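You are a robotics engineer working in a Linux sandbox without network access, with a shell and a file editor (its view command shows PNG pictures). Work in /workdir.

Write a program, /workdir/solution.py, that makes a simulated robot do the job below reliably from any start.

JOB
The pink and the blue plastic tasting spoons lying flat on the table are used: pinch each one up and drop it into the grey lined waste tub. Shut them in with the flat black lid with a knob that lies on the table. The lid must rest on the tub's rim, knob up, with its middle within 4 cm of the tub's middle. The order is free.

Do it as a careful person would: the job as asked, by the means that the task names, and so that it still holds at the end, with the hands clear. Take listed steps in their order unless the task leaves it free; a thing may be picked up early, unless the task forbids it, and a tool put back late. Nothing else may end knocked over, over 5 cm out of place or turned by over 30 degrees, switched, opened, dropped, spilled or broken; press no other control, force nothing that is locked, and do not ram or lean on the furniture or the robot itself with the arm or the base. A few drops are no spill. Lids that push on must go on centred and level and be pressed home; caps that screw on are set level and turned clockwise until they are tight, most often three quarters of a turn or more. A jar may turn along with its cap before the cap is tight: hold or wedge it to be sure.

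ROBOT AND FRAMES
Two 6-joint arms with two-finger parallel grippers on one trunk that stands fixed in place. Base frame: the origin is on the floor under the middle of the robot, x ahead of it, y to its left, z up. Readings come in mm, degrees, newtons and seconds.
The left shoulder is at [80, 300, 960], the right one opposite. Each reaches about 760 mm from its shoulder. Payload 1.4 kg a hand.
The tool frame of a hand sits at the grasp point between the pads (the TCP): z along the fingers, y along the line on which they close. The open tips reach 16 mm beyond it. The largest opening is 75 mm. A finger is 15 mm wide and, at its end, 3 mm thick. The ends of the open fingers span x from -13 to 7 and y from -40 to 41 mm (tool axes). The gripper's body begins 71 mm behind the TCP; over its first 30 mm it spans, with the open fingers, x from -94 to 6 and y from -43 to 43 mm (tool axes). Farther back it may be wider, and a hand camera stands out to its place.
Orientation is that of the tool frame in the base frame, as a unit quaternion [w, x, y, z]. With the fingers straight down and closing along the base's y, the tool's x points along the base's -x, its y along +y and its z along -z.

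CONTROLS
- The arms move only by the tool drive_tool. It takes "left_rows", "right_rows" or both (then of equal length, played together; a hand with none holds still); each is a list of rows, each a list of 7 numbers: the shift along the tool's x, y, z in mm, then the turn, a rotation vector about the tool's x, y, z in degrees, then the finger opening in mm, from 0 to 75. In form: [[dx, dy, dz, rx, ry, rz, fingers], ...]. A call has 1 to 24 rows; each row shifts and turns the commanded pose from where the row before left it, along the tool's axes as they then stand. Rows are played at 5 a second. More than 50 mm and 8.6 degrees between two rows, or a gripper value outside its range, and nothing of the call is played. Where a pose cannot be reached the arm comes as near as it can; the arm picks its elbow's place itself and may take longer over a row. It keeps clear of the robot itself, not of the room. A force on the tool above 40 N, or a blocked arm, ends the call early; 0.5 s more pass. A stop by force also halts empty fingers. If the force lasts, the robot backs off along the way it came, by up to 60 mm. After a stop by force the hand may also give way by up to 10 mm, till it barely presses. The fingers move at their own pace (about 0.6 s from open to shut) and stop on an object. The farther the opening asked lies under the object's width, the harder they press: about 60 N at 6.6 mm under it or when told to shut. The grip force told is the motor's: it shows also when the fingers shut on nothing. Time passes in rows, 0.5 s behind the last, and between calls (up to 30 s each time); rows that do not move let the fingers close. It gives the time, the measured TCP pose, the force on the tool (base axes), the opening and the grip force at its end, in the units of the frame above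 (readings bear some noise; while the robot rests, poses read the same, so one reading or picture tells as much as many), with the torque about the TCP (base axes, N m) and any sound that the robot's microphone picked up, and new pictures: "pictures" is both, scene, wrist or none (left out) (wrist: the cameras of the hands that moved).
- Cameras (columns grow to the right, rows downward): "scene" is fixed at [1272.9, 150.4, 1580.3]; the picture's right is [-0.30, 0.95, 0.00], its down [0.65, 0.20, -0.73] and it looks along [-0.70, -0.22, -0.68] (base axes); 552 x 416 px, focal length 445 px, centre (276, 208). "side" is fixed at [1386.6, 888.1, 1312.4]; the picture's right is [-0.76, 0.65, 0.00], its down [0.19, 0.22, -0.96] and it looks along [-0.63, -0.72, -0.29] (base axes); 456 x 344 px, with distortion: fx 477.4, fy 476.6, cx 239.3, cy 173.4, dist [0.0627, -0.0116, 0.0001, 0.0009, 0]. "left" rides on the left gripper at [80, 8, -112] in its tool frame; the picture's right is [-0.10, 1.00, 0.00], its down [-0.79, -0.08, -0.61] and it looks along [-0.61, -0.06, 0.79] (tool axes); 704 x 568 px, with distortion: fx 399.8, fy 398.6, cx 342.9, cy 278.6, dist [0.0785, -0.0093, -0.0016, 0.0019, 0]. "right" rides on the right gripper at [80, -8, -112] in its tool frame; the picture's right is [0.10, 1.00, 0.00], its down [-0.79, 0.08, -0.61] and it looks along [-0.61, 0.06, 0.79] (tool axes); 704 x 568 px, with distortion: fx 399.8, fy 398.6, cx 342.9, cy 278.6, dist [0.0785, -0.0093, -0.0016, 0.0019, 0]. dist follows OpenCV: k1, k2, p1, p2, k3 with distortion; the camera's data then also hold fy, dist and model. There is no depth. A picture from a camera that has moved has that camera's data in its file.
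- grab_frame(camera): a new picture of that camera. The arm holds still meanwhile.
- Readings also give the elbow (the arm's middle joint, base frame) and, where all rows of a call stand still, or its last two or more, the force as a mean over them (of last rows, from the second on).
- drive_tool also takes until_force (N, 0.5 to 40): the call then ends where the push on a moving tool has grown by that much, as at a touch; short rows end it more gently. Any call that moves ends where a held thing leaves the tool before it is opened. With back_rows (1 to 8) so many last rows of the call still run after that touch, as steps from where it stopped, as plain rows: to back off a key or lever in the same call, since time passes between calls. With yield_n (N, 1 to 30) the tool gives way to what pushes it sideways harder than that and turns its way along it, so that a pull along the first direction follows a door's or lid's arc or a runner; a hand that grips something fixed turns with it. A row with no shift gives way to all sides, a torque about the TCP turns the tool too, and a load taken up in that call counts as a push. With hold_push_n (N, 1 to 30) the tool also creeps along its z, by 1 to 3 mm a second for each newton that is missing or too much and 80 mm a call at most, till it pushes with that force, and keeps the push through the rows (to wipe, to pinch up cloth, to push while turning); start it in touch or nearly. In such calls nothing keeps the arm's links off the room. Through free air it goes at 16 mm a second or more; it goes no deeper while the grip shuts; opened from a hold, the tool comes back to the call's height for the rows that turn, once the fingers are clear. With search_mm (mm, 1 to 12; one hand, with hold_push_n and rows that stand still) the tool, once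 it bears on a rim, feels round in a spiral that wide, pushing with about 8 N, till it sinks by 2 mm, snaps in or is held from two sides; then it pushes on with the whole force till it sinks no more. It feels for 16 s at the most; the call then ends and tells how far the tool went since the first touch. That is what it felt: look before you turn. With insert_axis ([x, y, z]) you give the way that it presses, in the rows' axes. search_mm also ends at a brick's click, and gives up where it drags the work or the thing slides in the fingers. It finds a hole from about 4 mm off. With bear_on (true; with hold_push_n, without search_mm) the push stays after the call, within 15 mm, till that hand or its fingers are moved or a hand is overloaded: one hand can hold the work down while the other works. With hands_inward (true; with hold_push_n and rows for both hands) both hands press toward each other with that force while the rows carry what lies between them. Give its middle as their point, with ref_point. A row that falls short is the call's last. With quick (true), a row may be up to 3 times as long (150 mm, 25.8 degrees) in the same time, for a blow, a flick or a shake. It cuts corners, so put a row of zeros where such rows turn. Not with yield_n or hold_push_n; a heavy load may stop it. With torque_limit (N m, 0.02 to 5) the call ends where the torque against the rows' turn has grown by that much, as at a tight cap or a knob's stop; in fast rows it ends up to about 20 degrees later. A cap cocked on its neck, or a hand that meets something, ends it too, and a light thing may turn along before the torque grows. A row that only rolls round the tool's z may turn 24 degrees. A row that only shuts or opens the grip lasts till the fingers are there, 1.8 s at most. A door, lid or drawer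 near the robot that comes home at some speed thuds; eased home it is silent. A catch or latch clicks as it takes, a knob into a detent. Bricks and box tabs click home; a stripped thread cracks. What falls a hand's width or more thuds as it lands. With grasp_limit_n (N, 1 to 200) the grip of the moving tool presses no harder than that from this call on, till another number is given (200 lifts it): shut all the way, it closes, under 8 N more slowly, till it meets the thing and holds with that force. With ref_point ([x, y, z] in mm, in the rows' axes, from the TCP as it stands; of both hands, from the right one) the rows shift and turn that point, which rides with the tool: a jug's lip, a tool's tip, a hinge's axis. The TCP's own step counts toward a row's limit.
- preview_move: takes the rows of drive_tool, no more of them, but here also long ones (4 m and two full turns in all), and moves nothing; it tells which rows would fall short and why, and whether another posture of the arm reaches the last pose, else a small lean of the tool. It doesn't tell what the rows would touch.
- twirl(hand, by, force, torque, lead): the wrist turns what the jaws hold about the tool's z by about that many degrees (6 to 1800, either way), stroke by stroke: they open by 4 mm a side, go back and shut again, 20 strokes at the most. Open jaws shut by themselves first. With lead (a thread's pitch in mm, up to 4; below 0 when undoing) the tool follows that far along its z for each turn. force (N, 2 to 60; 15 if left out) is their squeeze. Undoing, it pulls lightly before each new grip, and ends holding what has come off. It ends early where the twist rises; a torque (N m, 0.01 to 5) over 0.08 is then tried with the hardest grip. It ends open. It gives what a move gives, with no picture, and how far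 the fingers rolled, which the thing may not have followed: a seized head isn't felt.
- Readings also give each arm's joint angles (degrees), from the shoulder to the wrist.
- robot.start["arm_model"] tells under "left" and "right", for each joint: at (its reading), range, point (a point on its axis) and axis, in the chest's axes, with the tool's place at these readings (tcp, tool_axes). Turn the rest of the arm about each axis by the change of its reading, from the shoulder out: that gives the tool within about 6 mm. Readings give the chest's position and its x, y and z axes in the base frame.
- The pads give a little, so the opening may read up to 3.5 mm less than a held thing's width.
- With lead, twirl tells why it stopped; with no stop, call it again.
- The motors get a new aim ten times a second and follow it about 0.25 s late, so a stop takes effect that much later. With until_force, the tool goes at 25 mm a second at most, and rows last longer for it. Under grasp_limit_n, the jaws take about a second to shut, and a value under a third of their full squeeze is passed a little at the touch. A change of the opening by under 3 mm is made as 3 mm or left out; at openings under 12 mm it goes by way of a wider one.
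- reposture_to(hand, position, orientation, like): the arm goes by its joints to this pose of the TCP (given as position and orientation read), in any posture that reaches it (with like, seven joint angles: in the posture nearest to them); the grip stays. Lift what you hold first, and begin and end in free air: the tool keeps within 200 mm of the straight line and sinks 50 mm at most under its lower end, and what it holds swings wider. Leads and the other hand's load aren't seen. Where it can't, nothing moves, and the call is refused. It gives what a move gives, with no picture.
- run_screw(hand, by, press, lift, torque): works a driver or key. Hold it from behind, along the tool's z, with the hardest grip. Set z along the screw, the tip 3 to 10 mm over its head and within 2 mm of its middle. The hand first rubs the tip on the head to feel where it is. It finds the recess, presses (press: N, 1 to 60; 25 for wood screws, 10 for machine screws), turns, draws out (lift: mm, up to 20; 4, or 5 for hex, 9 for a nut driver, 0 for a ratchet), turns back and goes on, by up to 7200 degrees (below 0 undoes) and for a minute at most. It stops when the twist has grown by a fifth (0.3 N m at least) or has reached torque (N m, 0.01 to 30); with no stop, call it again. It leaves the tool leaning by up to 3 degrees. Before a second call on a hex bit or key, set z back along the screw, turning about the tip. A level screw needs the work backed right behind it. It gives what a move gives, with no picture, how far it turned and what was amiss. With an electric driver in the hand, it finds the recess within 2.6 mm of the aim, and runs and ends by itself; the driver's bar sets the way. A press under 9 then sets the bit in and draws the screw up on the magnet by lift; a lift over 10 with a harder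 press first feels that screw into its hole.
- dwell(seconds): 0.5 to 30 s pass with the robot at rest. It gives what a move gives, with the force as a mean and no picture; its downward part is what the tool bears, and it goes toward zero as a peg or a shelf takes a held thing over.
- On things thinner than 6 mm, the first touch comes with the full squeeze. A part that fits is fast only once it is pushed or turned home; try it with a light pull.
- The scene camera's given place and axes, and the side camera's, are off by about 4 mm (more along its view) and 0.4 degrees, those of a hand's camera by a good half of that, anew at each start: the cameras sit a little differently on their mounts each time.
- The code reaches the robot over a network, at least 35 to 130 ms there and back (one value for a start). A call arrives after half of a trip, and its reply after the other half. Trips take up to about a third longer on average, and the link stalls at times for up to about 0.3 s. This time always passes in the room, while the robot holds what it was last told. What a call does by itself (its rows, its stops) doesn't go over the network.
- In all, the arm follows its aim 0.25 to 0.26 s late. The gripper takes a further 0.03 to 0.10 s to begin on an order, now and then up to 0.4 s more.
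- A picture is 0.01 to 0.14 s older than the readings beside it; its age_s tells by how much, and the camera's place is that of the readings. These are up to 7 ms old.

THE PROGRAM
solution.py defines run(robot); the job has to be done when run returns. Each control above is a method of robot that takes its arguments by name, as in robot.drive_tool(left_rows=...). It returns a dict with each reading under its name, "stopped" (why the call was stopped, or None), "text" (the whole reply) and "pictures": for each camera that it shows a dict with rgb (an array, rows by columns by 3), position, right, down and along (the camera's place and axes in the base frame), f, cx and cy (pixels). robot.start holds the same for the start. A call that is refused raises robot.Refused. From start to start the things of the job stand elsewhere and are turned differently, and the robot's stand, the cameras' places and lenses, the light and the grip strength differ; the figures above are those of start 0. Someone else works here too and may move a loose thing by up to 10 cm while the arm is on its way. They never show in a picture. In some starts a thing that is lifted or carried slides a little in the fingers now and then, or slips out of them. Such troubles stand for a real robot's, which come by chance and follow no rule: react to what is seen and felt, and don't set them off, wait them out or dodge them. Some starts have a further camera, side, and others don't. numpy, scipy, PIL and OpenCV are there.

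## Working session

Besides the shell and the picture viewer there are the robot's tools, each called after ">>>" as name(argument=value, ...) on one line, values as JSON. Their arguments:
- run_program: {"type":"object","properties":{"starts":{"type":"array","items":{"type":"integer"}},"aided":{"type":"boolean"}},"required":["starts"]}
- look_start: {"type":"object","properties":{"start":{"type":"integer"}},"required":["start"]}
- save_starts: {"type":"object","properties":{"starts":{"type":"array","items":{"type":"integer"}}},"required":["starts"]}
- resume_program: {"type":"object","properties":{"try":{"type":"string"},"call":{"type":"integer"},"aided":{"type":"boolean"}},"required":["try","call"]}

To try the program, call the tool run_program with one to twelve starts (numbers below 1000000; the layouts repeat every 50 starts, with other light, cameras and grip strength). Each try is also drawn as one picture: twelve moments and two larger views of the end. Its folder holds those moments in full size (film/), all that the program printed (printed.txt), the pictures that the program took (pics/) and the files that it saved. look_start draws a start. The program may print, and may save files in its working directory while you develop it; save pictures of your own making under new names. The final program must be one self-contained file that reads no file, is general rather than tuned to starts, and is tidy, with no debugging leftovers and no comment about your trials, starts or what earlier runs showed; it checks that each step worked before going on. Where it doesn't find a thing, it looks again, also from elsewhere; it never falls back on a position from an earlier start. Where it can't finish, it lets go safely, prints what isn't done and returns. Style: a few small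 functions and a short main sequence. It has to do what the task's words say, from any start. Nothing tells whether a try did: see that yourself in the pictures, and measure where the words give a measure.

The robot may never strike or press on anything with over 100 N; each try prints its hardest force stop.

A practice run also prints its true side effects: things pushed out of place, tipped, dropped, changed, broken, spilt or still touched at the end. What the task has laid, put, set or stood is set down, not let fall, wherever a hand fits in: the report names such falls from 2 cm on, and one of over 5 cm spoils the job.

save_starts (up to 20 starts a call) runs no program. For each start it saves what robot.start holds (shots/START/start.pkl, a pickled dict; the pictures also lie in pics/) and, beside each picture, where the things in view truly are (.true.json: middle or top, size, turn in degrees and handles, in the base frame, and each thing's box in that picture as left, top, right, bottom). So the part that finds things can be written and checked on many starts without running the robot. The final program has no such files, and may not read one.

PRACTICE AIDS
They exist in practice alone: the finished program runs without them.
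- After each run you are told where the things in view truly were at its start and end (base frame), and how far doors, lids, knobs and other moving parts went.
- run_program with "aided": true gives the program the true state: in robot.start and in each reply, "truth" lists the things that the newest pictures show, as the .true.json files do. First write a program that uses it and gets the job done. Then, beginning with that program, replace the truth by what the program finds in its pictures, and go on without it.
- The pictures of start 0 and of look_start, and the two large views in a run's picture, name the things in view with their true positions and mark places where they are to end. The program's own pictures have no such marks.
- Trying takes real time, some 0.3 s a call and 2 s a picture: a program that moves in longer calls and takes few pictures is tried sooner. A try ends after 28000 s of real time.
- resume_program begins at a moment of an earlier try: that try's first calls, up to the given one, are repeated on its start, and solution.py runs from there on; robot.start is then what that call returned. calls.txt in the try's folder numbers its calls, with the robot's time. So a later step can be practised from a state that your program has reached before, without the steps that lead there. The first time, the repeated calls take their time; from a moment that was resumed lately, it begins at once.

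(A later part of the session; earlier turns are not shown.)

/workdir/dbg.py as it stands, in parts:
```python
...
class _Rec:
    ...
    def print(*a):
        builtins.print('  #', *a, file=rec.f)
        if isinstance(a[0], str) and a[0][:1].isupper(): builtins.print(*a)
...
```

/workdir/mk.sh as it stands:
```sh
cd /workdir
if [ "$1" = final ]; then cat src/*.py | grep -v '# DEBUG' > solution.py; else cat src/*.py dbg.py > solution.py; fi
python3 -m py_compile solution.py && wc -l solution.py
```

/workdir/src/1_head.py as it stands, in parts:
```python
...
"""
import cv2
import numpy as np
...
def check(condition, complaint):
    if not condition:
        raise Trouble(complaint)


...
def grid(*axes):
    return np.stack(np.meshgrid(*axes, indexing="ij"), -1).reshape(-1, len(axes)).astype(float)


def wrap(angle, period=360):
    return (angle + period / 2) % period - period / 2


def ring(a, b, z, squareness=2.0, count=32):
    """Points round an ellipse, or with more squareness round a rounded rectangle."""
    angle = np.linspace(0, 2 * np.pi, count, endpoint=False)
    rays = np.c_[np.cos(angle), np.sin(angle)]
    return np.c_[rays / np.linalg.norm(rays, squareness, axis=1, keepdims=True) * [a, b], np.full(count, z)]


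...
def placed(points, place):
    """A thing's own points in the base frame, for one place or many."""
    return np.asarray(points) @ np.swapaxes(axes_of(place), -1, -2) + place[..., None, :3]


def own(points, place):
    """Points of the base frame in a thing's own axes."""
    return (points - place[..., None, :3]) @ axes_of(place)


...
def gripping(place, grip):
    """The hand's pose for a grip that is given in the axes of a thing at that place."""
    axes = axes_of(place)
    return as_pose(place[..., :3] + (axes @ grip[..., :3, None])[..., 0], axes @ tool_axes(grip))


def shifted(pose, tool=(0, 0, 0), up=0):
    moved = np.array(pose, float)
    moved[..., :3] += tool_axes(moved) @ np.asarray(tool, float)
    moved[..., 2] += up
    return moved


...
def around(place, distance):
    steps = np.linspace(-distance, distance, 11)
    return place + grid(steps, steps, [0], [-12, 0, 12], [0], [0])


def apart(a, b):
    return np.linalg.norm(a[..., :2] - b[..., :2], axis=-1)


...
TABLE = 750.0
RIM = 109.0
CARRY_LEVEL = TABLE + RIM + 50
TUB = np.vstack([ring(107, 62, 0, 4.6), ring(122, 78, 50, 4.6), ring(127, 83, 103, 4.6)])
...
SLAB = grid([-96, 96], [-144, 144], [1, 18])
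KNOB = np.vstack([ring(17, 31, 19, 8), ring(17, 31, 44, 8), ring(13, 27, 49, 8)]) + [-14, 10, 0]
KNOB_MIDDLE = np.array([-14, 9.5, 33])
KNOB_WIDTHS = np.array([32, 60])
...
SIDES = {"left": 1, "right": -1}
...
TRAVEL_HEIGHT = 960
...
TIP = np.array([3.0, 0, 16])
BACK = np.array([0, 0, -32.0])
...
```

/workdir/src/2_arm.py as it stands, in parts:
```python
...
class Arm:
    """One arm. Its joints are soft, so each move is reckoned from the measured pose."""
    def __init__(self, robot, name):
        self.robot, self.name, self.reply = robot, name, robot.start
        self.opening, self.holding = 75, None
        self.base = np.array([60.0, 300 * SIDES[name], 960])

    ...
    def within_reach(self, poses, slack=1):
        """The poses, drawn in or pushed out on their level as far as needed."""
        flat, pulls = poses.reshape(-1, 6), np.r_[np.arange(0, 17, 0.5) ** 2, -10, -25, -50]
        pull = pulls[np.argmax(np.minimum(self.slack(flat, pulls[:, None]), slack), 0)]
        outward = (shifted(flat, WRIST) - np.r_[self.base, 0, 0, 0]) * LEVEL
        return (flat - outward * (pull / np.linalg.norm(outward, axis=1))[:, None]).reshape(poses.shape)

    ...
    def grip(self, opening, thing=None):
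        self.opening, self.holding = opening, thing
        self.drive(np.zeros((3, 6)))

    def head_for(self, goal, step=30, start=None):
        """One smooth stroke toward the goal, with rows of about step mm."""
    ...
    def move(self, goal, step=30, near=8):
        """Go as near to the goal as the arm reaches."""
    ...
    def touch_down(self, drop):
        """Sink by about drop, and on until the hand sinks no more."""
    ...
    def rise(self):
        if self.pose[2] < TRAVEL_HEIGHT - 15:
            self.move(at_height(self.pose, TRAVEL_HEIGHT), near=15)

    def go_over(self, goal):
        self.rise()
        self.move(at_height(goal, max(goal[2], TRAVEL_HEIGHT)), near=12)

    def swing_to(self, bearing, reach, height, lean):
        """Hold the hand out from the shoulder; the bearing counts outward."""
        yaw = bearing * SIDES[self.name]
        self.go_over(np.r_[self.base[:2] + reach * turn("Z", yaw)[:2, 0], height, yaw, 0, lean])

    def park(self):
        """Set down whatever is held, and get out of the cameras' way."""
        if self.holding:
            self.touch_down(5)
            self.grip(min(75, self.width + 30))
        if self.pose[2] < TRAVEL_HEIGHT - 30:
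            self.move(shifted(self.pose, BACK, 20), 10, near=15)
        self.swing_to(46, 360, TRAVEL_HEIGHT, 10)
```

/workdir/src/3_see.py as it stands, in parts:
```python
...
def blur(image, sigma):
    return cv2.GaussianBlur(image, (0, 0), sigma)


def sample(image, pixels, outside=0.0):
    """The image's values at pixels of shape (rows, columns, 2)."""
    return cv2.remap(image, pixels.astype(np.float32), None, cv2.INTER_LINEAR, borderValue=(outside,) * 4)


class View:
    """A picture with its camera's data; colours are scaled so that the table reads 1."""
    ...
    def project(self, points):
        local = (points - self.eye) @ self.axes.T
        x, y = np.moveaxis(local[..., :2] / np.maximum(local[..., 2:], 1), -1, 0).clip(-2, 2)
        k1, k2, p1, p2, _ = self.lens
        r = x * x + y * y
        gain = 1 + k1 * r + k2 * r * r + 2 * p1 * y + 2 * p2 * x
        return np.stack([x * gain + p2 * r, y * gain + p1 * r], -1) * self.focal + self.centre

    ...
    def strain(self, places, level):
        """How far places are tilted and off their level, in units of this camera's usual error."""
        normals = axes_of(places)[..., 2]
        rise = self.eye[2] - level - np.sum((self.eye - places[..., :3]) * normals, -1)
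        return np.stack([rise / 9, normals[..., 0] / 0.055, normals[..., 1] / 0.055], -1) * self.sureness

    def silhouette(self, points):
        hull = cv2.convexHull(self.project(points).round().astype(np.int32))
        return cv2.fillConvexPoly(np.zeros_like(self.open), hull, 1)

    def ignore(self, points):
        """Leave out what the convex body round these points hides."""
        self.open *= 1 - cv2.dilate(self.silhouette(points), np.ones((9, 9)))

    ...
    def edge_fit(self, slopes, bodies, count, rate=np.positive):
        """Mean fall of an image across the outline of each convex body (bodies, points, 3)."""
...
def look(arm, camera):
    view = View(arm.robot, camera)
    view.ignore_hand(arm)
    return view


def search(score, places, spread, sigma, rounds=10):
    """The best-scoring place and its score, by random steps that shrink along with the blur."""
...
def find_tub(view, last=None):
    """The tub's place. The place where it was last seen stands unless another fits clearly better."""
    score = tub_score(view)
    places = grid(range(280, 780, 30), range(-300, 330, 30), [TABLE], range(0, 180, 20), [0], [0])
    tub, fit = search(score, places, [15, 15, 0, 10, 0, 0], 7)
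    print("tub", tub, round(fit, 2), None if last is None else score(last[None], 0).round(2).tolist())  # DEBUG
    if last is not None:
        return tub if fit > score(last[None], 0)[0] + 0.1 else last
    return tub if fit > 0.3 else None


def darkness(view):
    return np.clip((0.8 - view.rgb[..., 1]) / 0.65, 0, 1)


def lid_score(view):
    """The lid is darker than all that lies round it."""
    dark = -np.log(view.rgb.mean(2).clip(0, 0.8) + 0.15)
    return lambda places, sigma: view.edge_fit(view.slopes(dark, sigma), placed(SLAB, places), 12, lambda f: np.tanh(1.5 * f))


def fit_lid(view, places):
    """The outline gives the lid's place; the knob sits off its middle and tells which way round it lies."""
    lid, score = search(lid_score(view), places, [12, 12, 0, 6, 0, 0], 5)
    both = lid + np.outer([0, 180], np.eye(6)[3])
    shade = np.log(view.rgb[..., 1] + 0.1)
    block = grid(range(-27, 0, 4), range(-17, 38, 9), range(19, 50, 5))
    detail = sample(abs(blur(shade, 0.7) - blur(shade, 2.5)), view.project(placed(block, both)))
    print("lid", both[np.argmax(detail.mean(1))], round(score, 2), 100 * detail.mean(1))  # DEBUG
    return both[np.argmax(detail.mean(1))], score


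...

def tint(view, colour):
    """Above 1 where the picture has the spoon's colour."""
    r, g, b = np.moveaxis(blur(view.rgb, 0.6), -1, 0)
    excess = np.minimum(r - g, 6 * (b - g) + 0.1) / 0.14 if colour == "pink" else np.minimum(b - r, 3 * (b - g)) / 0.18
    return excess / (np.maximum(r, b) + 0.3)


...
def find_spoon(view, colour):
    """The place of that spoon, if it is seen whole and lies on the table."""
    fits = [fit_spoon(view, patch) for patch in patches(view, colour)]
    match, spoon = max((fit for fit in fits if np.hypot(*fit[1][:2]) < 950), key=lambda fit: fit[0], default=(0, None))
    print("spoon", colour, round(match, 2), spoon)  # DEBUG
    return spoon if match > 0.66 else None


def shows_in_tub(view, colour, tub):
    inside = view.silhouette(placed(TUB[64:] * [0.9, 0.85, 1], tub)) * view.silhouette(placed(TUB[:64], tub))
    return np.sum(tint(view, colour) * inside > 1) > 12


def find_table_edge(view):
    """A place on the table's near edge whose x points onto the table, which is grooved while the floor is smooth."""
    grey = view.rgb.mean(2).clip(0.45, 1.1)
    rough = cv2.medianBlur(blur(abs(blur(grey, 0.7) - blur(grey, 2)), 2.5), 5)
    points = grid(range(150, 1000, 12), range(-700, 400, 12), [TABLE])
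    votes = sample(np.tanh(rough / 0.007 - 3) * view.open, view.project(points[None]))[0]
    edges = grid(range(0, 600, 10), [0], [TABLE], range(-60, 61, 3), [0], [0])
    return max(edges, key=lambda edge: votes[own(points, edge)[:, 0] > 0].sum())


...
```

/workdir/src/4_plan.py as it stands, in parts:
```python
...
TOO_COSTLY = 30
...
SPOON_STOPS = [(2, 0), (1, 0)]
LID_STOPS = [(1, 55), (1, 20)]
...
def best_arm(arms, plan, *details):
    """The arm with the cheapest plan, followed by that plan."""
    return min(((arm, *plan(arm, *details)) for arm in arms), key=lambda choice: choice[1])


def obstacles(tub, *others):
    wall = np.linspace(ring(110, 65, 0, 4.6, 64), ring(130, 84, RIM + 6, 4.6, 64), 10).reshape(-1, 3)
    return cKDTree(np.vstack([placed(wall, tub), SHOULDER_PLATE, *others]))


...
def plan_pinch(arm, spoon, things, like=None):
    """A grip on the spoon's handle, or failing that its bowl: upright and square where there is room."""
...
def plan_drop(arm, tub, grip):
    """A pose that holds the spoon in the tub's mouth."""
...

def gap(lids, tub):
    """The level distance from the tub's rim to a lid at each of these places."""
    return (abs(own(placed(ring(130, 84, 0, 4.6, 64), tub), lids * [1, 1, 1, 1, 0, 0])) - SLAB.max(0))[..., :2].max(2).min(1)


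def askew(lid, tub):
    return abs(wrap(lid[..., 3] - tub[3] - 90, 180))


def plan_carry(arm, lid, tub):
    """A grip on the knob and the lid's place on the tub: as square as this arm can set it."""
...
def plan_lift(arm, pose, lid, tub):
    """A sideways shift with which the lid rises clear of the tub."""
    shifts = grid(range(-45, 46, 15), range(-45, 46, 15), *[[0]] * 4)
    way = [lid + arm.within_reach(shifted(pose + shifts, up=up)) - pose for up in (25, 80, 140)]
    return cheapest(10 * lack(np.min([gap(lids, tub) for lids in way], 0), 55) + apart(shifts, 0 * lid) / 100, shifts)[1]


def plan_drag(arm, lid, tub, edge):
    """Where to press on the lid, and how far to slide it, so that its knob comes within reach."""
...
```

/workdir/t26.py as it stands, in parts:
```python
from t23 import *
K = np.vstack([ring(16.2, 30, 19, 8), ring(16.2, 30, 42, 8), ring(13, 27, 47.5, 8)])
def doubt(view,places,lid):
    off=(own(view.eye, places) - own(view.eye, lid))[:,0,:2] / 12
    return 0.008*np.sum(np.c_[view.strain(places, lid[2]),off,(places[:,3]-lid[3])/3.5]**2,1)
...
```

View /workdir/v/a.png

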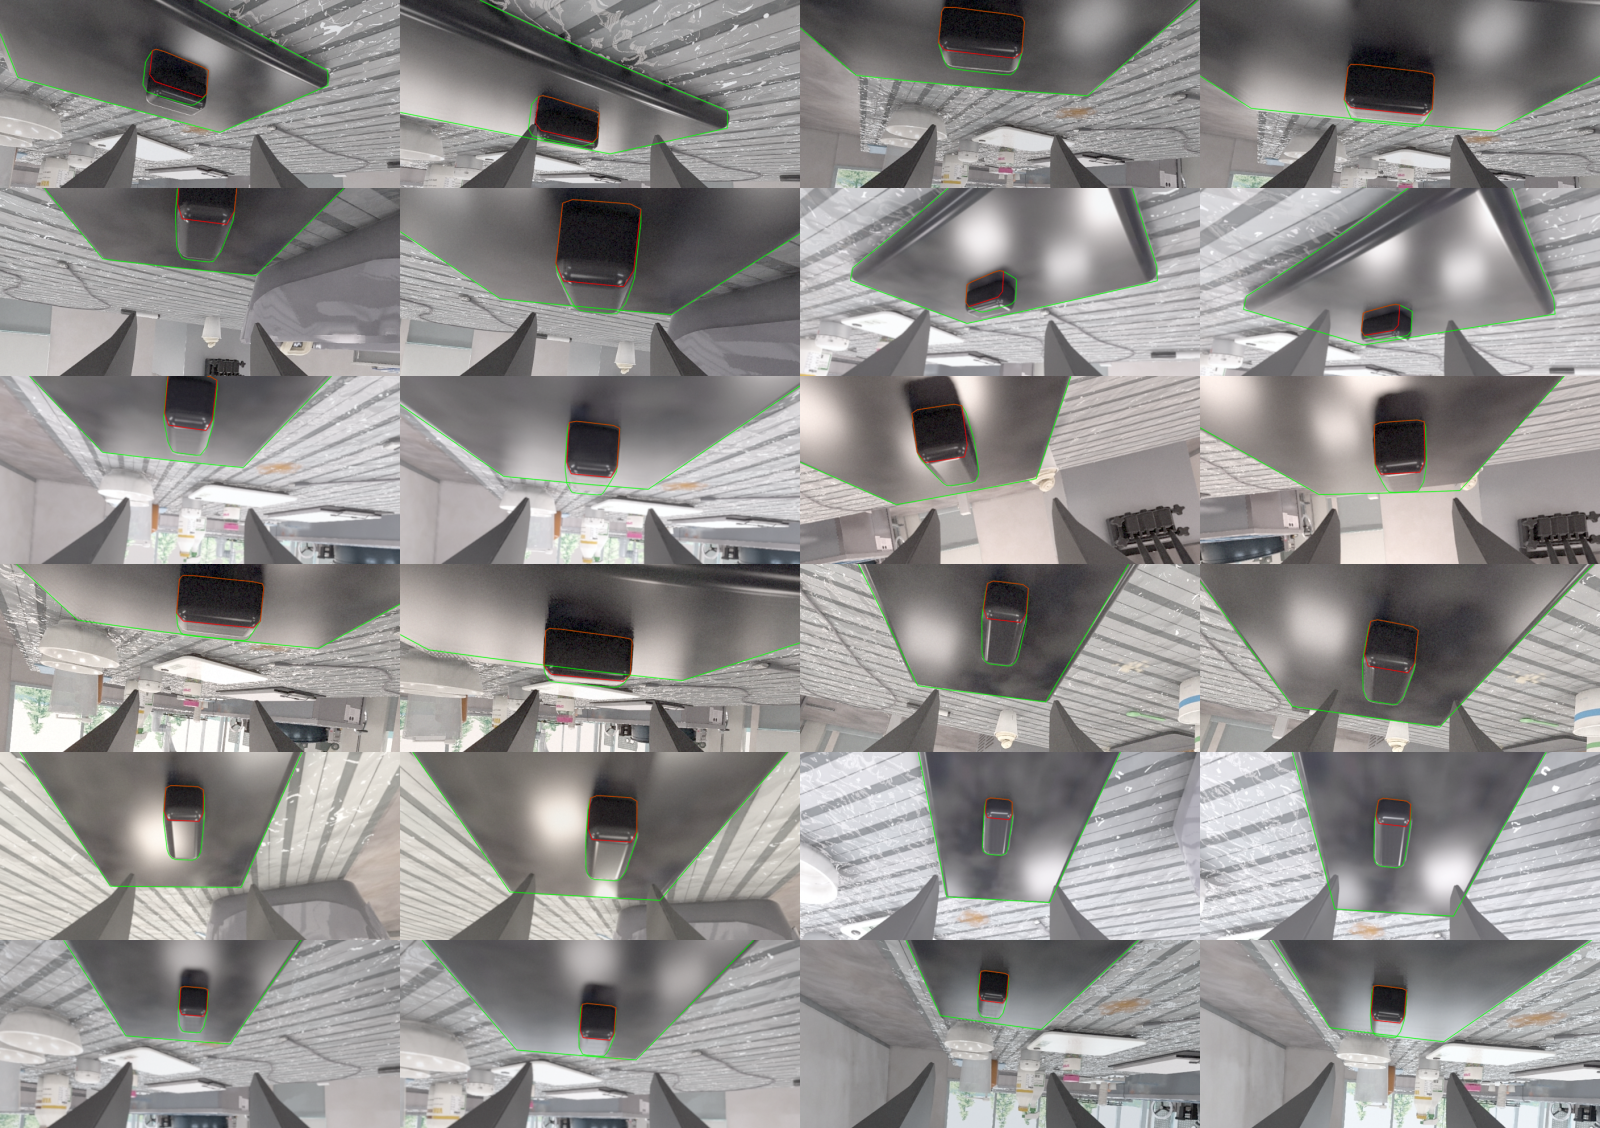

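```bash
cd /workdir && cp -r src src_v1 && python3 - <<'E'
def sub(f,a,b):
    s=open(f).read();assert s.count(a)==1,(f,a);open(f,'w').write(s.replace(a,b))
def between(f,a,b,new):
    s=open(f).read();i=s.index(a);j=s.index(b,i) if b else len(s);open(f,'w').write(s[:i]+new+s[j:])
H,A,S,P,T=[f'src/{n}.py' for n in ('1_head','2_arm','3_see','4_plan','5_steps')]
sub(H,'ring(17, 31, 19, 8), ring(17, 31, 44, 8), ring(13, 27, 49, 8)','ring(16.2, 30, 19, 8), ring(16.2, 30, 42, 8), ring(13, 27, 47.5, 8)')
sub(H,'[-14, 9.5, 33]','[-14, 10, 33]')
sub(A,'self.opening, self.holding = 75, None','self.opening, self.holding, self.taken_at = 75, None, None')
sub(A,'self.opening, self.holding = opening, thing','self.opening, self.holding, self.taken_at = opening, thing, self.pose')
between(A,'    def park(self):',None,'''    def let_go(self):
        """Set down whatever is held, right here."""
        if self.holding:
            self.touch_down(5)
            self.grip(min(75, self.width + 40))

    def park(self):
        """Put back whatever is held, and get out of the cameras' way."""
        if self.holding and apart(self.pose, self.taken_at) > 70:
            self.go_over(self.taken_at)
        self.let_go()
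        if self.pose[2] < TRAVEL_HEIGHT - 30:
            self.move(shifted(self.pose, BACK, 20), 10, near=15)
        self.swing_to(46, 360, TRAVEL_HEIGHT, 10)

''')
sub(S,'return tub if fit > score(last[None], 0)[0] + 0.1 else last','return tub if fit > max(score(last[None], 0)[0] + 0.1, 0.25) else last')
between(S,'def darkness(view):','def lid_score','')
between(S,'def fit_lid(view, places):','def tint(','''def fit_lid(view, places, possible=lambda places: True):
    """The outline gives the lid's place; the knob sits off its middle and tells which way round it lies."""
    outline = lid_score(view)
    lid, score = search(lambda lids, sigma: outline(lids, sigma) * possible(lids), places, [12, 12, 0, 6, 0, 0], 5)
    both = lid + np.outer([0, 180], np.eye(6)[3])
    shade = np.log(view.rgb[..., 1] + 0.1)
    block = grid(range(-27, 0, 4), range(-17, 38, 9), range(19, 50, 5))
    detail = sample(abs(blur(shade, 0.7) - blur(shade, 2.5)), view.project(placed(block, both)))
    print("lid", both[np.argmax(detail.mean(1))], round(score, 2), 100 * detail.mean(1))  # DEBUG
    return both[np.argmax(detail.mean(1))], score


def find_lid(view, tub):
    """The lid's place on the table or on the tub."""
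    on_table = grid(range(300, 920, 25), range(-520, 400, 25), [TABLE], range(0, 180, 12), [0], [0])
    on_tub = grid(range(-108, 109, 18), range(-108, 109, 18), [RIM], range(0, 180, 10), [0], [0]) + tub
    fits = [fit_lid(view, on_table, lambda lids: gap(lids, tub) > -35),
            fit_lid(view, on_tub, lambda lids: (abs(own(lids[:, :3], tub)) < [135, 90, np.inf]).all(1))]
    lid, score = max(fits, key=lambda fit: fit[1])
    return lid if score > 0.3 else None


def sight_lid(view, lid):
    """The lid's place as the hand's camera has it. From low down the lid shines, but it stays smooth."""
    grey = blur(view.rgb.mean(2), 1)
    rough = cv2.morphologyEx(abs(grey - cv2.medianBlur(grey, 5)), cv2.MORPH_CLOSE, np.ones((11, 11)))
    slab = np.clip((0.8 - view.rgb[..., 1]) / 1.3, 0, 0.5) - np.tanh(rough / 0.02)

    def score(places, sigma):
        return view.edge_fit(view.slopes(slab, sigma + 1), placed(SLAB, places), 20) - view.doubt(places, lid)

    spread = np.array([15, 15, 8, 3, 3, 3])
    return search(score, np.random.default_rng(0).normal(lid, spread, (4000, 6)), spread / 3, 12, 15)[0]


def sight_knob(view, lid):
    """The lid's place, set right by the knob, whose near face is the blackest thing in view; and the fit."""
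    black = -np.log(cv2.morphologyEx(blur(view.rgb.mean(2), 1), cv2.MORPH_OPEN, np.ones((9, 9))) + 0.05)
    toward = (own(view.eye, lid)[0] - KNOB_MIDDLE)[:2]
    nearness = (KNOB[:, :2] * np.sign(toward))[:, np.argmax(abs(toward))]
    face = KNOB[nearness > nearness.max() - 6]

    def score(places, sigma):
        slopes = view.slopes(black, sigma)
        fit = 0.7 * view.edge_fit(slopes, placed(face, places), 4, lambda fall: np.tanh(2 * fall))
        fit += 0.3 * view.edge_fit(slopes, placed(KNOB, places), 4, lambda fall: np.tanh(5 * abs(fall)))
        return fit - view.doubt(places, lid)

    across, ray = np.linspace(-18, 18, 25), placed(face, lid).mean(0) - view.eye
    shifts = grid(across, across, np.linspace(-0.2, 0.2, 11)) @ np.vstack([view.axes[:2], ray])
    return search(score, lid + np.c_[shifts, 0 * shifts], [1, 1, 1, 0, 0, 0], 3)


''')
sub(S,'''    def silhouette(self''','''    def doubt(self, places, expected):
        """What speaks against places, given where the thing was expected."""
        off = (own(self.eye, places) - own(self.eye, expected))[:, 0, :2] / 12
        return 0.008 * np.sum(np.c_[self.strain(places, expected[2]), off, (places[:, 3] - expected[3]) / 3.5] ** 2, 1)

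    def silhouette(self''')
g='''def gap(lids, tub):
    """The level distance from the tub's rim to a lid at each of these places."""
    return (abs(own(placed(ring(130, 84, 0, 4.6, 64), tub), lids * [1, 1, 1, 1, 0, 0])) - SLAB.max(0))[..., :2].max(2).min(1)


def askew(lid, tub):
    return abs(wrap(lid[..., 3] - tub[3] - 90, 180))


'''
sub(P,g,'')
s=open(H).read().rstrip('\n')+'\n\n\n'+g.rstrip('\n')+'\n\n';open(H,'w').write(s)
E
cat > src/5_steps.py <<'E'

# ---------------------------------------------------------------- steps

class Job:
    """The arms, and what is known of the things on the table."""

    def __init__(self, robot):
        self.robot, self.arms = robot, [Arm(robot, name) for name in SIDES]
        self.tub, self.cups, self.delivered = None, [], []

    def park(self):
        for arm in self.arms:
            arm.park()

    def views(self):
        """Pictures from the fixed cameras, then from the hands as they pass over the table."""
        for camera in ("scene", "side"):
            if camera in self.robot.start["pictures"]:
                yield View(self.robot, camera)
        for arm in self.arms:
            for bearing, reach, lean in ((-45, 250, -10), (-32, 450, 5), (5, 250, -10), (5, 430, 5)):
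                arm.swing_to(bearing, reach, 980, lean)
                yield look(arm, arm.name)
            arm.park()

    def find(self, finder, *details):
        """What the finder makes of the first view in which it finds anything."""
        found = next((f for f in (finder(view, *details) for view in self.views()) if f is not None), None)
        self.park()
        return found

    def survey(self):
        """Clear the view, and see where the tub stands now."""
        self.park()
        first, self.tub = self.tub is None, self.find(find_tub, self.tub)
        check(self.tub is not None, "the tub is not to be seen")
        if first:
            self.cups = self.find(find_cups, self.tub) or []

    def persist(self, locate, act, *details, tries=8):
        """Look and act by turns; true once the look finds nothing left to do."""
        for tries_left in range(tries, -1, -1):
            try:
                self.survey()
                place = locate(self, *details)
                if place is None:
                    return True
                if tries_left:
                    act(self, place, *details)
            except (Trouble, self.robot.Refused) as trouble:
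                print("Trouble:", trouble)
        return False

    def stand_clear(self):
        for arm in self.arms:
            for step in (arm.park, arm.let_go, arm.park):
                with suppress(Trouble, self.robot.Refused):
                    step()


def pinch(arm, colour, spoon, grip, things):
    """Home in on the spoon with the hand's camera, and shut the fingers with their tips kept on the table."""
    arm.opening, seen = 45, spoon
    arm.go_over(shifted(gripping(spoon, grip), 2 * BACK))
    for back, up in SPOON_STOPS:
        arm.move(shifted(gripping(seen, grip), back * BACK, up), near=5)
        seen = find_spoon(look(arm, arm.name), colour)
        check(seen is not None and apart(seen, spoon) < 45, f"the {colour} spoon is not where it was seen")
        cost, grip = plan_pinch(arm, seen, cKDTree(things.data + (seen - spoon)[:3]), grip)
        check(cost < TOO_COSTLY, f"the {colour} spoon is out of reach")
    along, _, _, yaw, _, _ = shifted(grip, TIP)
    snug = 15 if along < 0 else 32
    arm.opening = snug + 15 + abs(wrap(yaw, 180)) / 2
    arm.move(shifted(gripping(seen, grip), up=16), 10, near=3)
    arm.touch_down(12)
    look(arm, arm.name)  # DEBUG
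    for arm.opening in (snug + 9, snug + 4, snug):
        arm.head_for(shifted(arm.pose, up=-2.5))
    arm.grip(0, colour + " spoon")
    print("Pinch", colour, arm.name, shifted(grip, TIP)[[0, 3, 4, 5]], arm.width)  # DEBUG
    arm.move(shifted(arm.pose, BACK, 20), 10, near=15)
    return grip


def drop(job, arm, grip):
    """Lower the spoon into the tub's mouth and let go."""
    planned_for = None
    while job.tub is not planned_for:
        cost, pose = plan_drop(arm, job.tub, grip)
        check(cost < TOO_COSTLY, "the tub is out of reach")
        arm.go_over(pose)
        planned_for, job.tub = job.tub, find_tub(look(arm, "scene"), job.tub)
    arm.move(pose, 20)
    arm.grip(40)
    arm.rise()


def stray_spoon(job, colour):
    """Where the spoon lies, or None if it is in the tub."""
    spoon = job.find(lambda view: job.tub if shows_in_tub(view, colour, job.tub) else find_spoon(view, colour))
    check(spoon is not None or colour in job.delivered, f"the {colour} spoon is not to be seen")
    return None if spoon is job.tub else spoon


def bin_spoon(job, spoon, colour):
    things = obstacles(job.tub, *job.cups)
    arm, cost, grip = best_arm(job.arms, plan_pinch, spoon, things)
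    check(cost < TOO_COSTLY, f"the {colour} spoon is out of reach")
    drop(job, arm, pinch(arm, colour, spoon, grip, things))
    job.delivered.append(colour)


def close_in(arm, lid, grip):
    """Bring the open hand to just above a grip on the lid; gives the lid's place as that hand has it."""
    arm.opening, seen = 75, lid
    arm.go_over(shifted(gripping(lid, grip), BACK))
    for back, up in LID_STOPS:
        arm.move(shifted(gripping(seen, grip), back * BACK, up), near=5)
        view = look(arm, "scene")
        _, best = fit_lid(view, around(lid, 110))
        print("still", lid_score(view)(lid[None], 1) * 100)  # DEBUG
        check(lid_score(view)(lid[None], 1)[0] > 0.7 * best, "the lid has been moved")
        seen = sight_lid(look(arm, arm.name), lid)
        print("sight", seen)  # DEBUG
    return seen


def drag(arm, lid, press, shift):
    """Slide the lid along under the fingertips, keeping a light push on it."""
    press = gripping(close_in(arm, lid, press), press)
    arm.opening = 0
    arm.move(shifted(press, up=16), 10, near=4)
    arm.touch_down(12)
    aim, count = shifted(arm.pose, up=-8), np.linalg.norm(shift) / 7
    for step in range(int(count) + 4):
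        error = press + shift * min(step / count, 1.1) - arm.pose
        error[2] = np.clip(2 * (arm.reply[arm.name + "_ft_force"][2] - 6), -8, 8)
        start, aim = aim, arm.within_reach(aim + error.clip(-12, 12))
        arm.head_for(aim, 8, start)
    arm.head_for(shifted(arm.pose, up=5), 10, aim)


def lift(arm, lid, grip, tub):
    """Grip the knob and raise the lid above the tub's rim; gives where that hand found the lid."""
    seen = close_in(arm, lid, grip)
    seen, fit = sight_knob(look(arm, arm.name), seen)
    print("knob", seen, round(fit, 2))  # DEBUG
    check(fit > 0.2, "the knob is not where it was seen")
    pick = gripping(seen, grip)
    arm.move(shifted(pick, BACK, 5), 10, near=2.5)
    arm.move(pick, 8, near=4)
    look(arm, arm.name)  # DEBUG
    arm.grip(0, "lid")
    print("Knob", arm.name, arm.width, (arm.pose - pick)[:3], round(fit, 2))  # DEBUG
    check(min(abs(arm.width - KNOB_WIDTHS)) < 3, "the fingers are not square on the knob")
    if lid[2] < TABLE + RIM:
        pick = pick + plan_lift(arm, pick, lid, tub)
        arm.move(shifted(pick, up=25), 8)
    arm.move(shifted(pick, up=CARRY_LEVEL - lid[2]), 20, near=12)
    return seen


def set_on(job, arm, put, end):
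    """Centre the lid over the tub as the scene camera has them, and set it down."""
    arm.move(shifted(put, up=CARRY_LEVEL - end[2]), 20)
    view = look(arm, "scene")
    held, _ = fit_lid(view, around(end + (arm.pose - put) * [1, 1, 1, 1, 0, 0], 30))
    view.ignore(placed(SLAB, held))
    job.tub = find_tub(view, job.tub)
    put = np.r_[(arm.pose + job.tub - held)[:2], put[2], arm.pose[3] + wrap(end[3] - held[3], 180), put[4:]]
    check(apart(arm.within_reach(put), put) < 55, "the tub is out of reach")
    arm.move(shifted(put, up=35), 15, near=6)
    arm.move(shifted(put, up=15), 8, near=6)
    arm.touch_down(12)
    arm.grip(75)


def stray_lid(job):
    """Where the lid lies, or None if it lies square on the tub."""
    lid = job.find(find_lid, job.tub)
    check(lid is not None, "the lid is not to be seen")
    off, skew = (22, 9) if job.delivered.count("lid") < 3 else (33, 20)
    return None if lid[2] == TABLE + RIM and apart(lid, job.tub) < off and askew(lid, job.tub) < skew else lid


def cover(job, lid):
    """Carry the lid onto the tub, or first draw it nearer where its knob is hard to reach."""
    arm, cost, grip, end = best_arm(job.arms, plan_carry, lid, job.tub)
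    if lid[2] == TABLE and cost > 5:
        nearest = min(job.arms, key=lambda arm: apart(arm.base, lid))
        edge = find_table_edge(View(job.robot, "scene"), lid, job.tub)
        drag_cost, press, shift = plan_drag(nearest, lid, job.tub, edge)
        if drag_cost < min(cost, TOO_COSTLY):
            print("Drag", np.round([cost, drag_cost]), press, shift[:2])  # DEBUG
            return drag(nearest, lid, press, shift)
    check(cost < TOO_COSTLY, "the lid is out of reach")
    print("Carry", arm.name, round(cost), grip[3:], round(askew(end, job.tub)))  # DEBUG
    seen = lift(arm, lid, grip, job.tub)
    set_on(job, arm, gripping(end + seen - lid, grip), end)
    job.delivered.append("lid")


def run(robot):
    job = Job(robot)
    left_out = [colour for colour in ("pink", "blue") if not job.persist(stray_spoon, bin_spoon, colour)]
    covered = not left_out and job.persist(stray_lid, cover)
    job.stand_clear()
    for colour in left_out:
        print(f"Not done: the {colour} spoon is not in the tub.")
    print("Done: both spoons are in the tub and the lid is on it." if covered else "Not done: the tub is not shut.")
E
python3 - <<'E'
f='/workdir/src/3_see.py';s=open(f).read()
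s=s.replace('''def find_table_edge(view):
    """A place on the table's near edge whose x points onto the table, which is grooved while the floor is smooth."""
''','''def find_table_edge(view, lid, tub):
    """A place on the table's near edge whose x points onto the table, which is grooved while the floor is smooth."""
    view.ignore(placed(SLAB, lid))
    view.ignore(placed(TUB, tub))
''')
open(f,'w').write(s)
E
sh mk.sh
```

```text
868 solution.py
```

```bash
cd /workdir && sed -i 's/^import cv2$/from contextlib import suppress\n\nimport cv2/' src/1_head.py && sh mk.sh
```

```text
870 solution.py
```

>>> run_program(starts=[10,2,3,4,6,7,11,14], aided=true)

```text
start 10: the program ran to its end; ended at 222 s after 132 calls; force stops 0; side effects: none; picture: runs/010_start10/film.png
truly, at the start (base frame, mm): tasting spoon middle [458.0, 166.0, 752.0], turned -26.0 degrees; lined waste tub middle [493.0, 22.0, 810.0], turned 0.0 degrees; tasting spoon middle [659.0, 195.0, 752.0], turned 108.0 degrees; chocolate hopper lid middle [584.0, -262.0, 774.0], turned -18.0 degrees; blue striped paper cup middle [705.0, 390.0, 786.0], turned 60.0 degrees; sundae bowl middle [490.0, -620.0, 773.0], turned -90.0 degrees; pink striped paper cup middle [705.0, 490.0, 786.0], turned 10.0 degrees; data lead plug middle [778.0, -315.0, 753.0], turned -165.0 degrees; paper cup middle [705.0, 590.0, 786.0], turned -40.0 degrees
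truly, at the end (base frame, mm): tasting spoon middle [453.0, -9.0, 756.0], turned -13.0 degrees; lined waste tub middle [493.0, 22.0, 810.0], turned 0.0 degrees; tasting spoon middle [483.0, 2.0, 758.0], turned 156.0 degrees; chocolate hopper lid middle [492.0, 31.0, 884.0], turned -91.0 degrees; sundae bowl middle [490.0, -620.0, 773.0], turned -90.0 degrees; sundae bowl middle [490.0, -755.0, 773.0], turned -90.0 degrees; paper cup middle [705.0, 590.0, 786.0], turned -40.0 degrees; pink striped paper cup middle [705.0, 490.0, 786.0], turned 10.0 degrees
Pinch pink left [-40.   0.  -8.  40.] 8.0
Trouble: the blue spoon is not where it was seen
Trouble: the blue spoon is not in the left hand
Pinch blue left [-10. 180.   0.  32.] 6.5
Carry right 1 [90.  0. 32.] 0
Knob right 31.5 [2.7 1.7 2.3] 0.56
Done: both spoons are in the tub and the lid is on it.
calls 133

start 2: the program ran to its end; ended at 386 s after 234 calls; force stops 1, the hardest at 40 N; side effects: none; picture: runs/010_start2/film.png
truly, at the start (base frame, mm): tasting spoon middle [369.0, 267.0, 752.0], turned 84.0 degrees; lined waste tub middle [426.0, 18.0, 810.0], turned 0.0 degrees; tasting spoon middle [634.0, 84.0, 752.0], turned 176.0 degrees; chocolate hopper lid middle [460.0, -351.0, 774.0], turned -128.0 degrees; blue striped paper cup middle [605.0, 390.0, 786.0], turned 60.0 degrees; pink striped paper cup middle [605.0, 490.0, 786.0], turned 10.0 degrees; data lead plug middle [678.0, -315.0, 753.0], turned -165.0 degrees; sundae bowl middle [390.0, -620.0, 773.0], turned -90.0 degrees; paper cup middle [605.0, 590.0, 786.0], turned -40.0 degrees; data lead plug middle [706.0, -502.0, 753.0], turned -140.0 degrees; tasting spoon middle [757.0, 445.0, 752.0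], turned -85.0 degrees; kitchen scale middle [650.0, -640.0, 759.0], turned -90.0 degrees; green striped paper cup middle [715.0, 590.0, 786.0], turned 160.0 degrees; kitchen scale tare button middle [564.0, -695.0, 769.0], slid to -0.0 (shut 0.0, open 2.0)
truly, at the end (base frame, mm): tasting spoon middle [401.0, 45.0, 756.0], turned 38.0 degrees; lined waste tub middle [426.0, 18.0, 810.0], turned 0.0 degrees; tasting spoon middle [412.0, 38.0, 764.0], turned 156.0 degrees; chocolate hopper lid middle [427.0, 30.0, 884.0], turned -87.0 degrees; sundae bowl middle [390.0, -620.0, 773.0], turned -90.0 degrees; sundae bowl middle [390.0, -755.0, 773.0], turned -90.0 degrees; kitchen scale tare button middle [564.0, -695.0, 769.0], slid to -0.0 (shut 0.0, open 2.0); paper cup middle [605.0, 590.0, 786.0], turned -40.0 degrees; pink striped paper cup middle [605.0, 490.0, 786.0], turned 10.0 degrees; paper cup middle [610.0, 690.0, 786.0], turned -90.0 degrees; blue striped paper cup middle [605.0, 390.0, 786.0], turned 60.0 degrees; kitchen scale middle [650.0, -640.0, 759.0], turned -90.0 degrees; dial middle [580.0, -820.0, 798.0], turned to 0.0 degrees (shut 0.0, open 355.0); kitchen timer middle [580.0, -820.0, 767.0], turned -90.0 degrees; measuring jug middle [420.0, -960.0, 822.0], turned -70.0 degrees; green striped paper cup middle [715.0, 590.0, 786.0], turned 160.0 degrees
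truly, parts that move: kitchen scale tare button slides from 0 (shut) to 2 (open) mm: -0 at the start, -0 to -0 on the way, -0 at the end; dial turns from 0 (shut) to 355 (open) degrees: 0 at the start, 0 to 0 on the way, 0 at the end
Trouble: the pink spoon is not where it was seen
Pinch pink left [-10.   0.   0.   4.] 6.2
Trouble: the blue spoon is not in the left hand
Trouble: the blue spoon is not in the left hand
Trouble: the blue spoon is not in the left hand
Trouble: the blue spoon is not in the left hand
Trouble: the blue spoon is not in the left hand
Trouble: the blue spoon is not in the left hand
Pinch blue left [-10. 170.  -4.  40.] 6.5
Carry right 0 [90.  0. 20.] 0
Knob right 31.8 [12.1 -6.9  5.2] 0.4
Done: both spoons are in the tub and the lid is on it.
calls 235

start 3: the program ran to its end; ended at 323 s after 198 calls; force stops 0; side effects: none; picture: runs/010_start3/film.png
truly, at the start (base frame, mm): tasting spoon middle [529.0, 289.0, 752.0], turned -49.0 degrees; lined waste tub middle [442.0, 60.0, 810.0], turned 0.0 degrees; tasting spoon middle [698.0, 179.0, 752.0], turned 175.0 degrees; chocolate hopper lid middle [459.0, -266.0, 774.0], turned -27.0 degrees; sundae bowl middle [440.0, -570.0, 773.0], turned -90.0 degrees; blue striped paper cup middle [655.0, 440.0, 786.0], turned 60.0 degrees; data lead plug middle [728.0, -265.0, 753.0], turned -165.0 degrees; pink striped paper cup middle [655.0, 540.0, 786.0], turned 10.0 degrees; data lead plug middle [756.0, -452.0, 753.0], turned -140.0 degrees; sundae bowl middle [440.0, -705.0, 773.0], turned -90.0 degrees; kitchen scale middle [700.0, -590.0, 759.0], turned -90.0 degrees; paper cup middle [655.0, 640.0, 786.0], turned -40.0 degrees
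truly, at the end (base frame, mm): tasting spoon middle [386.0, 59.0, 756.0], turned -9.0 degrees; lined waste tub middle [442.0, 60.0, 810.0], turned 0.0 degrees; tasting spoon middle [430.0, 71.0, 765.0], turned 168.0 degrees; chocolate hopper lid middle [446.0, 80.0, 884.0], turned -88.0 degrees; sundae bowl middle [440.0, -570.0, 773.0], turned -90.0 degrees; sundae bowl middle [440.0, -705.0, 773.0], turned -90.0 degrees; pink striped paper cup middle [655.0, 540.0, 786.0], turned 10.0 degrees; paper cup middle [655.0, 640.0, 786.0], turned -40.0 degrees; blue striped paper cup middle [655.0, 440.0, 786.0], turned 60.0 degrees; measuring jug middle [470.0, -910.0, 822.0], turned -70.0 degrees; dial middle [630.0, -770.0, 798.0], turned to 0.0 degrees (shut 0.0, open 355.0); kitchen timer middle [630.0, -770.0, 767.0], turned -90.0 degrees; kitchen scale middle [700.0, -590.0, 759.0], turned -90.0 degrees
truly, parts that move: dial turns from 0 (shut) to 355 (open) degrees: 0 at the start, 0 to 0 on the way, 0 at the end
Trouble: the pink spoon is not in the left hand
Pinch pink left [-10.   0.   0.   4.] 6.2
Pinch blue left [-10. 180.   0.  40.] 6.5
Carry right 1 [90.  0. 28.] 0
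Knob right 31.8 [-1.3 -1.1 -2. ] 0.47
Carry left 0 [90.  0. 12.] 0
Trouble: the lid is not in the left hand
Carry left 0 [90.  0. 12.] 0
Trouble: the lid has been moved
Carry left 0 [90.  0. 12.] 0
Trouble: the lid has been moved
Carry left 0 [90.  0. 12.] 0
Trouble: the lid has been moved
Carry left 0 [90.  0. 12.] 0
Trouble: the lid has been moved
Carry left 0 [90.  0. 12.] 0
Trouble: the lid has been moved
Carry left 0 [90.  0. 12.] 0
Trouble: the lid has been moved
Not done: the tub is not shut.
calls 199

start 4: the program ran to its end; ended at 202 s after 130 calls; force stops 0; side effects: none; picture: runs/010_start4/film.png
truly, at the start (base frame, mm): tasting spoon middle [202.0, 171.0, 752.0], turned 24.0 degrees; lined waste tub middle [533.0, 109.0, 810.0], turned 45.0 degrees; tasting spoon middle [438.0, 204.0, 752.0], turned 32.0 degrees; chocolate hopper lid middle [660.0, -233.0, 774.0], turned -67.0 degrees; blue striped paper cup middle [258.0, 385.0, 786.0], turned 105.0 degrees; tasting spoon middle [327.0, 532.0, 752.0], turned -40.0 degrees; pink striped paper cup middle [187.0, 456.0, 786.0], turned 55.0 degrees; small white ice cream cup middle [682.0, 449.0, 804.0], turned -100.0 degrees; paper cup middle [117.0, 527.0, 786.0], turned 5.0 degrees; green striped paper cup middle [194.0, 605.0, 786.0], turned -155.0 degrees
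truly, at the end (base frame, mm): tasting spoon middle [493.0, 102.0, 756.0], turned 80.0 degrees; lined waste tub middle [533.0, 109.0, 810.0], turned 45.0 degrees; tasting spoon middle [438.0, 204.0, 752.0], turned 32.0 degrees; chocolate hopper lid middle [660.0, -233.0, 774.0], turned -67.0 degrees; tasting spoon middle [327.0, 532.0, 752.0], turned -40.0 degrees; green striped paper cup middle [194.0, 605.0, 786.0], turned -155.0 degrees; pink striped paper cup middle [187.0, 456.0, 786.0], turned 55.0 degrees; blue striped paper cup middle [258.0, 385.0, 786.0], turned 105.0 degrees; paper cup middle [117.0, 527.0, 786.0], turned 5.0 degrees; small white ice cream cup middle [682.0, 449.0, 804.0], turned -100.0 degrees
Pinch pink left [-10.  10.   4. -20.] 6.0
Trouble: the blue spoon is not where it was seen
Trouble: the blue spoon is not where it was seen
Trouble: the blue spoon is not where it was seen
Trouble: the blue spoon is not where it was seen
Trouble: the blue spoon is not where it was seen
Trouble: the blue spoon is not where it was seen
Trouble: the blue spoon is not where it was seen
Trouble: the blue spoon is not where it was seen
Not done: the blue spoon is not in the tub.
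Not done: the tub is not shut.
calls 131

start 6: the program ran to its end; ended at 251 s after 162 calls; force stops 1, the hardest at 40 N; side effects: none; picture: runs/010_start6/film.png
truly, at the start (base frame, mm): tasting spoon middle [284.0, -5.0, 752.0], turned -71.0 degrees; lined waste tub middle [485.0, 76.0, 810.0], turned 45.0 degrees; tasting spoon middle [428.0, 248.0, 752.0], turned -35.0 degrees; chocolate hopper lid middle [620.0, -269.0, 774.0], turned -137.0 degrees; blue striped paper cup middle [293.0, 350.0, 786.0], turned 105.0 degrees; tasting spoon middle [362.0, 496.0, 752.0], turned -40.0 degrees; pink striped paper cup middle [223.0, 421.0, 786.0], turned 55.0 degrees; paper cup middle [152.0, 491.0, 786.0], turned 5.0 degrees; green striped paper cup middle [230.0, 569.0, 786.0], turned -155.0 degrees; small white ice cream cup middle [718.0, 414.0, 804.0], turned -100.0 degrees; paper cup middle [85.0, 566.0, 786.0], turned -45.0 degrees; paper cup middle [163.0, 643.0, 786.0], turned 155.0 degrees
truly, at the end (base frame, mm): lined waste tub middle [485.0, 76.0, 810.0], turned 45.0 degrees; tasting spoon middle [484.0, 57.0, 760.0], turned -19.0 degrees; chocolate hopper lid middle [483.0, 81.0, 884.0], turned -43.0 degrees; green striped paper cup middle [230.0, 569.0, 786.0], turned -155.0 degrees; tasting spoon middle [362.0, 496.0, 752.0], turned -40.0 degrees; pink striped paper cup middle [223.0, 421.0, 786.0], turned 55.0 degrees; paper cup middle [152.0, 491.0, 786.0], turned 5.0 degrees; paper cup middle [163.0, 643.0, 786.0], turned 155.0 degrees; blue striped paper cup middle [293.0, 350.0, 786.0], turned 105.0 degrees; serving tray middle [322.0, 746.0, 758.0], turned -43.0 degrees; paper cup middle [85.0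, 566.0, 786.0], turned -45.0 degrees; sponge middle [445.0, 912.0, 766.0]
Pinch pink right [-10. 180.   0. -12.] 6.8
Trouble: the blue spoon is not where it was seen
Pinch blue left [-25.   0.   0.  28.] 7.0
Carry right 1 [90.  0. 36.] 0
Knob right 32.2 [13.7 -7.7 15.2] 0.48
Carry right 0 [90.  0. 32.] 0
Knob right 31.6 [2.3 2.6 0.9] 0.48
Done: both spoons are in the tub and the lid is on it.
calls 163

start 7: the program ran to its end; ended at 245 s after 141 calls; force stops 0; side effects: none; picture: runs/010_start7/film.png
truly, at the start (base frame, mm): tasting spoon middle [255.0, 147.0, 752.0], turned -150.0 degrees; lined waste tub middle [552.0, -21.0, 810.0], turned 45.0 degrees; tasting spoon middle [461.0, 198.0, 752.0], turned -144.0 degrees; chocolate hopper lid middle [742.0, -188.0, 774.0], turned 51.0 degrees; blue striped paper cup middle [293.0, 350.0, 786.0], turned 105.0 degrees; tasting spoon middle [362.0, 496.0, 752.0], turned -40.0 degrees; pink striped paper cup middle [223.0, 421.0, 786.0], turned 55.0 degrees; paper cup middle [152.0, 491.0, 786.0], turned 5.0 degrees; green striped paper cup middle [230.0, 569.0, 786.0], turned -155.0 degrees; small white ice cream cup middle [718.0, 414.0, 804.0], turned -100.0 degrees; paper cup middle [85.0, 566.0, 786.0], turned -45.0 degrees; paper cup middle [163.0, 643.0, 786.0], turned 155.0 degrees
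truly, at the end (base frame, mm): tasting spoon middle [255.0, 147.0, 752.0], turned -150.0 degrees; lined waste tub middle [552.0, -21.0, 810.0], turned 45.0 degrees; tasting spoon middle [461.0, 198.0, 752.0], turned -144.0 degrees; chocolate hopper lid middle [742.0, -188.0, 774.0], turned 51.0 degrees; green striped paper cup middle [230.0, 569.0, 786.0], turned -155.0 degrees; tasting spoon middle [362.0, 496.0, 752.0], turned -40.0 degrees; pink striped paper cup middle [223.0, 421.0, 786.0], turned 55.0 degrees; paper cup middle [152.0, 491.0, 786.0], turned 5.0 degrees; paper cup middle [163.0, 643.0, 786.0], turned 155.0 degrees; blue striped paper cup middle [293.0, 350.0, 786.0], turned 105.0 degrees; serving tray middle [322.0, 746.0, 758.0], turned -43.0 degrees; paper cup middle [85.0, 566.0, 786.0], turned -45.0 degrees
Trouble: the pink spoon is not where it was seen
Trouble: the pink spoon is not where it was seen
Trouble: the pink spoon is not where it was seen
Trouble: the pink spoon is not where it was seen
Trouble: the pink spoon is not where it was seen
Trouble: the pink spoon is not where it was seen
Trouble: the pink spoon is not where it was seen
Trouble: the pink spoon is not where it was seen
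Trouble: the blue spoon is not where it was seen
Trouble: the blue spoon is not where it was seen
Trouble: the blue spoon is not where it was seen
Trouble: the blue spoon is not where it was seen
Trouble: the blue spoon is not where it was seen
Trouble: the blue spoon is not where it was seen
Trouble: the blue spoon is not where it was seen
Trouble: the blue spoon is not where it was seen
Not done: the pink spoon is not in the tub.
Not done: the blue spoon is not in the tub.
Not done: the tub is not shut.
calls 142

start 11: the program ran to its end; ended at 251 s after 164 calls; force stops 0; side effects: none; picture: runs/010_start11/film.png
truly, at the start (base frame, mm): tasting spoon middle [313.0, -2.0, 752.0], turned 124.0 degrees; lined waste tub middle [540.0, 65.0, 810.0], turned 45.0 degrees; tasting spoon middle [543.0, 282.0, 752.0], turned -50.0 degrees; chocolate hopper lid middle [672.0, -203.0, 774.0], turned 43.0 degrees; blue striped paper cup middle [293.0, 350.0, 786.0], turned 105.0 degrees; pink striped paper cup middle [223.0, 421.0, 786.0], turned 55.0 degrees; tasting spoon middle [362.0, 496.0, 752.0], turned -40.0 degrees; paper cup middle [152.0, 491.0, 786.0], turned 5.0 degrees; green striped paper cup middle [230.0, 569.0, 786.0], turned -155.0 degrees; small white ice cream cup middle [718.0, 414.0, 804.0], turned -100.0 degrees; paper cup middle [85.0, 566.0, 786.0], turned -45.0 degrees; paper cup middle [163.0, 643.0, 786.0], turned 155.0 degrees
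truly, at the end (base frame, mm): tasting spoon middle [562.0, 54.0, 756.0], turned -2.0 degrees; lined waste tub middle [540.0, 65.0, 810.0], turned 45.0 degrees; tasting spoon middle [537.0, 25.0, 756.0], turned 14.0 degrees; chocolate hopper lid middle [549.0, 67.0, 884.0], turned 135.0 degrees; green striped paper cup middle [230.0, 569.0, 786.0], turned -155.0 degrees; tasting spoon middle [362.0, 496.0, 752.0], turned -40.0 degrees; paper cup middle [163.0, 643.0, 786.0], turned 155.0 degrees; paper cup middle [152.0, 491.0, 786.0], turned 5.0 degrees; pink striped paper cup middle [223.0, 421.0, 786.0], turned 55.0 degrees; serving tray middle [322.0, 746.0, 758.0], turned -43.0 degrees; paper cup middle [85.0, 566.0, 786.0], turned -45.0 degrees; blue striped paper cup middle [293.0, 350.0, 786.0], turned 105.0 degrees; sponge middle [445.0, 912.0, 766.0]
Pinch pink right [-10.   0.   0.   4.] 6.4
Pinch blue left [-10.   0.   0.  28.] 6.8
Drag [14.  4.] [-63.   27.2  33.8 -36.4  -0.   24. ] [-20. -60.]
Carry right 1 [-90.  -0.  40.] 0
Knob right 31.6 [-0.8  0.9  1.7] 0.6
Carry right 1 [-90.  -0.  40.] 0
Knob right 31.6 [3.1 1.8 1.4] 0.59
Done: both spoons are in the tub and the lid is on it.
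calls 165

start 14: the program ran to its end; ended at 214 s after 137 calls; force stops 0; side effects: none; picture: runs/010_start14/film.png
truly, at the start (base frame, mm): tasting spoon middle [413.0, 102.0, 752.0], turned 112.0 degrees; lined waste tub middle [530.0, -22.0, 810.0], turned 45.0 degrees; tasting spoon middle [357.0, 219.0, 752.0], turned 38.0 degrees; chocolate hopper lid middle [767.0, -235.0, 774.0], turned -100.0 degrees; blue striped paper cup middle [329.0, 385.0, 786.0], turned 105.0 degrees; pink striped paper cup middle [258.0, 456.0, 786.0], turned 55.0 degrees; tasting spoon middle [397.0, 532.0, 752.0], turned -40.0 degrees; small white ice cream cup middle [753.0, 449.0, 804.0], turned -100.0 degrees
truly, at the end (base frame, mm): tasting spoon middle [519.0, -26.0, 756.0], turned 142.0 degrees; lined waste tub middle [530.0, -22.0, 810.0], turned 45.0 degrees; tasting spoon middle [502.0, -35.0, 759.0], turned -4.0 degrees; chocolate hopper lid middle [533.0, -19.0, 884.0], turned -44.0 degrees; pink striped paper cup middle [258.0, 456.0, 786.0], turned 55.0 degrees; tasting spoon middle [397.0, 532.0, 752.0], turned -40.0 degrees; blue striped paper cup middle [329.0, 385.0, 786.0], turned 105.0 degrees
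truly, parts that move: kitchen scale tare button slides from 0 (shut) to 2 (open) mm: -0 at the start, -0 to -0 on the way, -0 at the end
Pinch pink left [-10. 180.   0.  36.] 6.8
Pinch blue left [-10.   0.   0.   4.] 6.2
Drag [inf  5.] [   2.2  -72.7   32.2 -254.1    0.    40. ] [-80. -60.]
Carry right 2 [90.  0. 44.] 0
Knob right 31.6 [-1.   0.4 -1. ] 0.64
Done: both spoons are in the tub and the lid is on it.
calls 138
```

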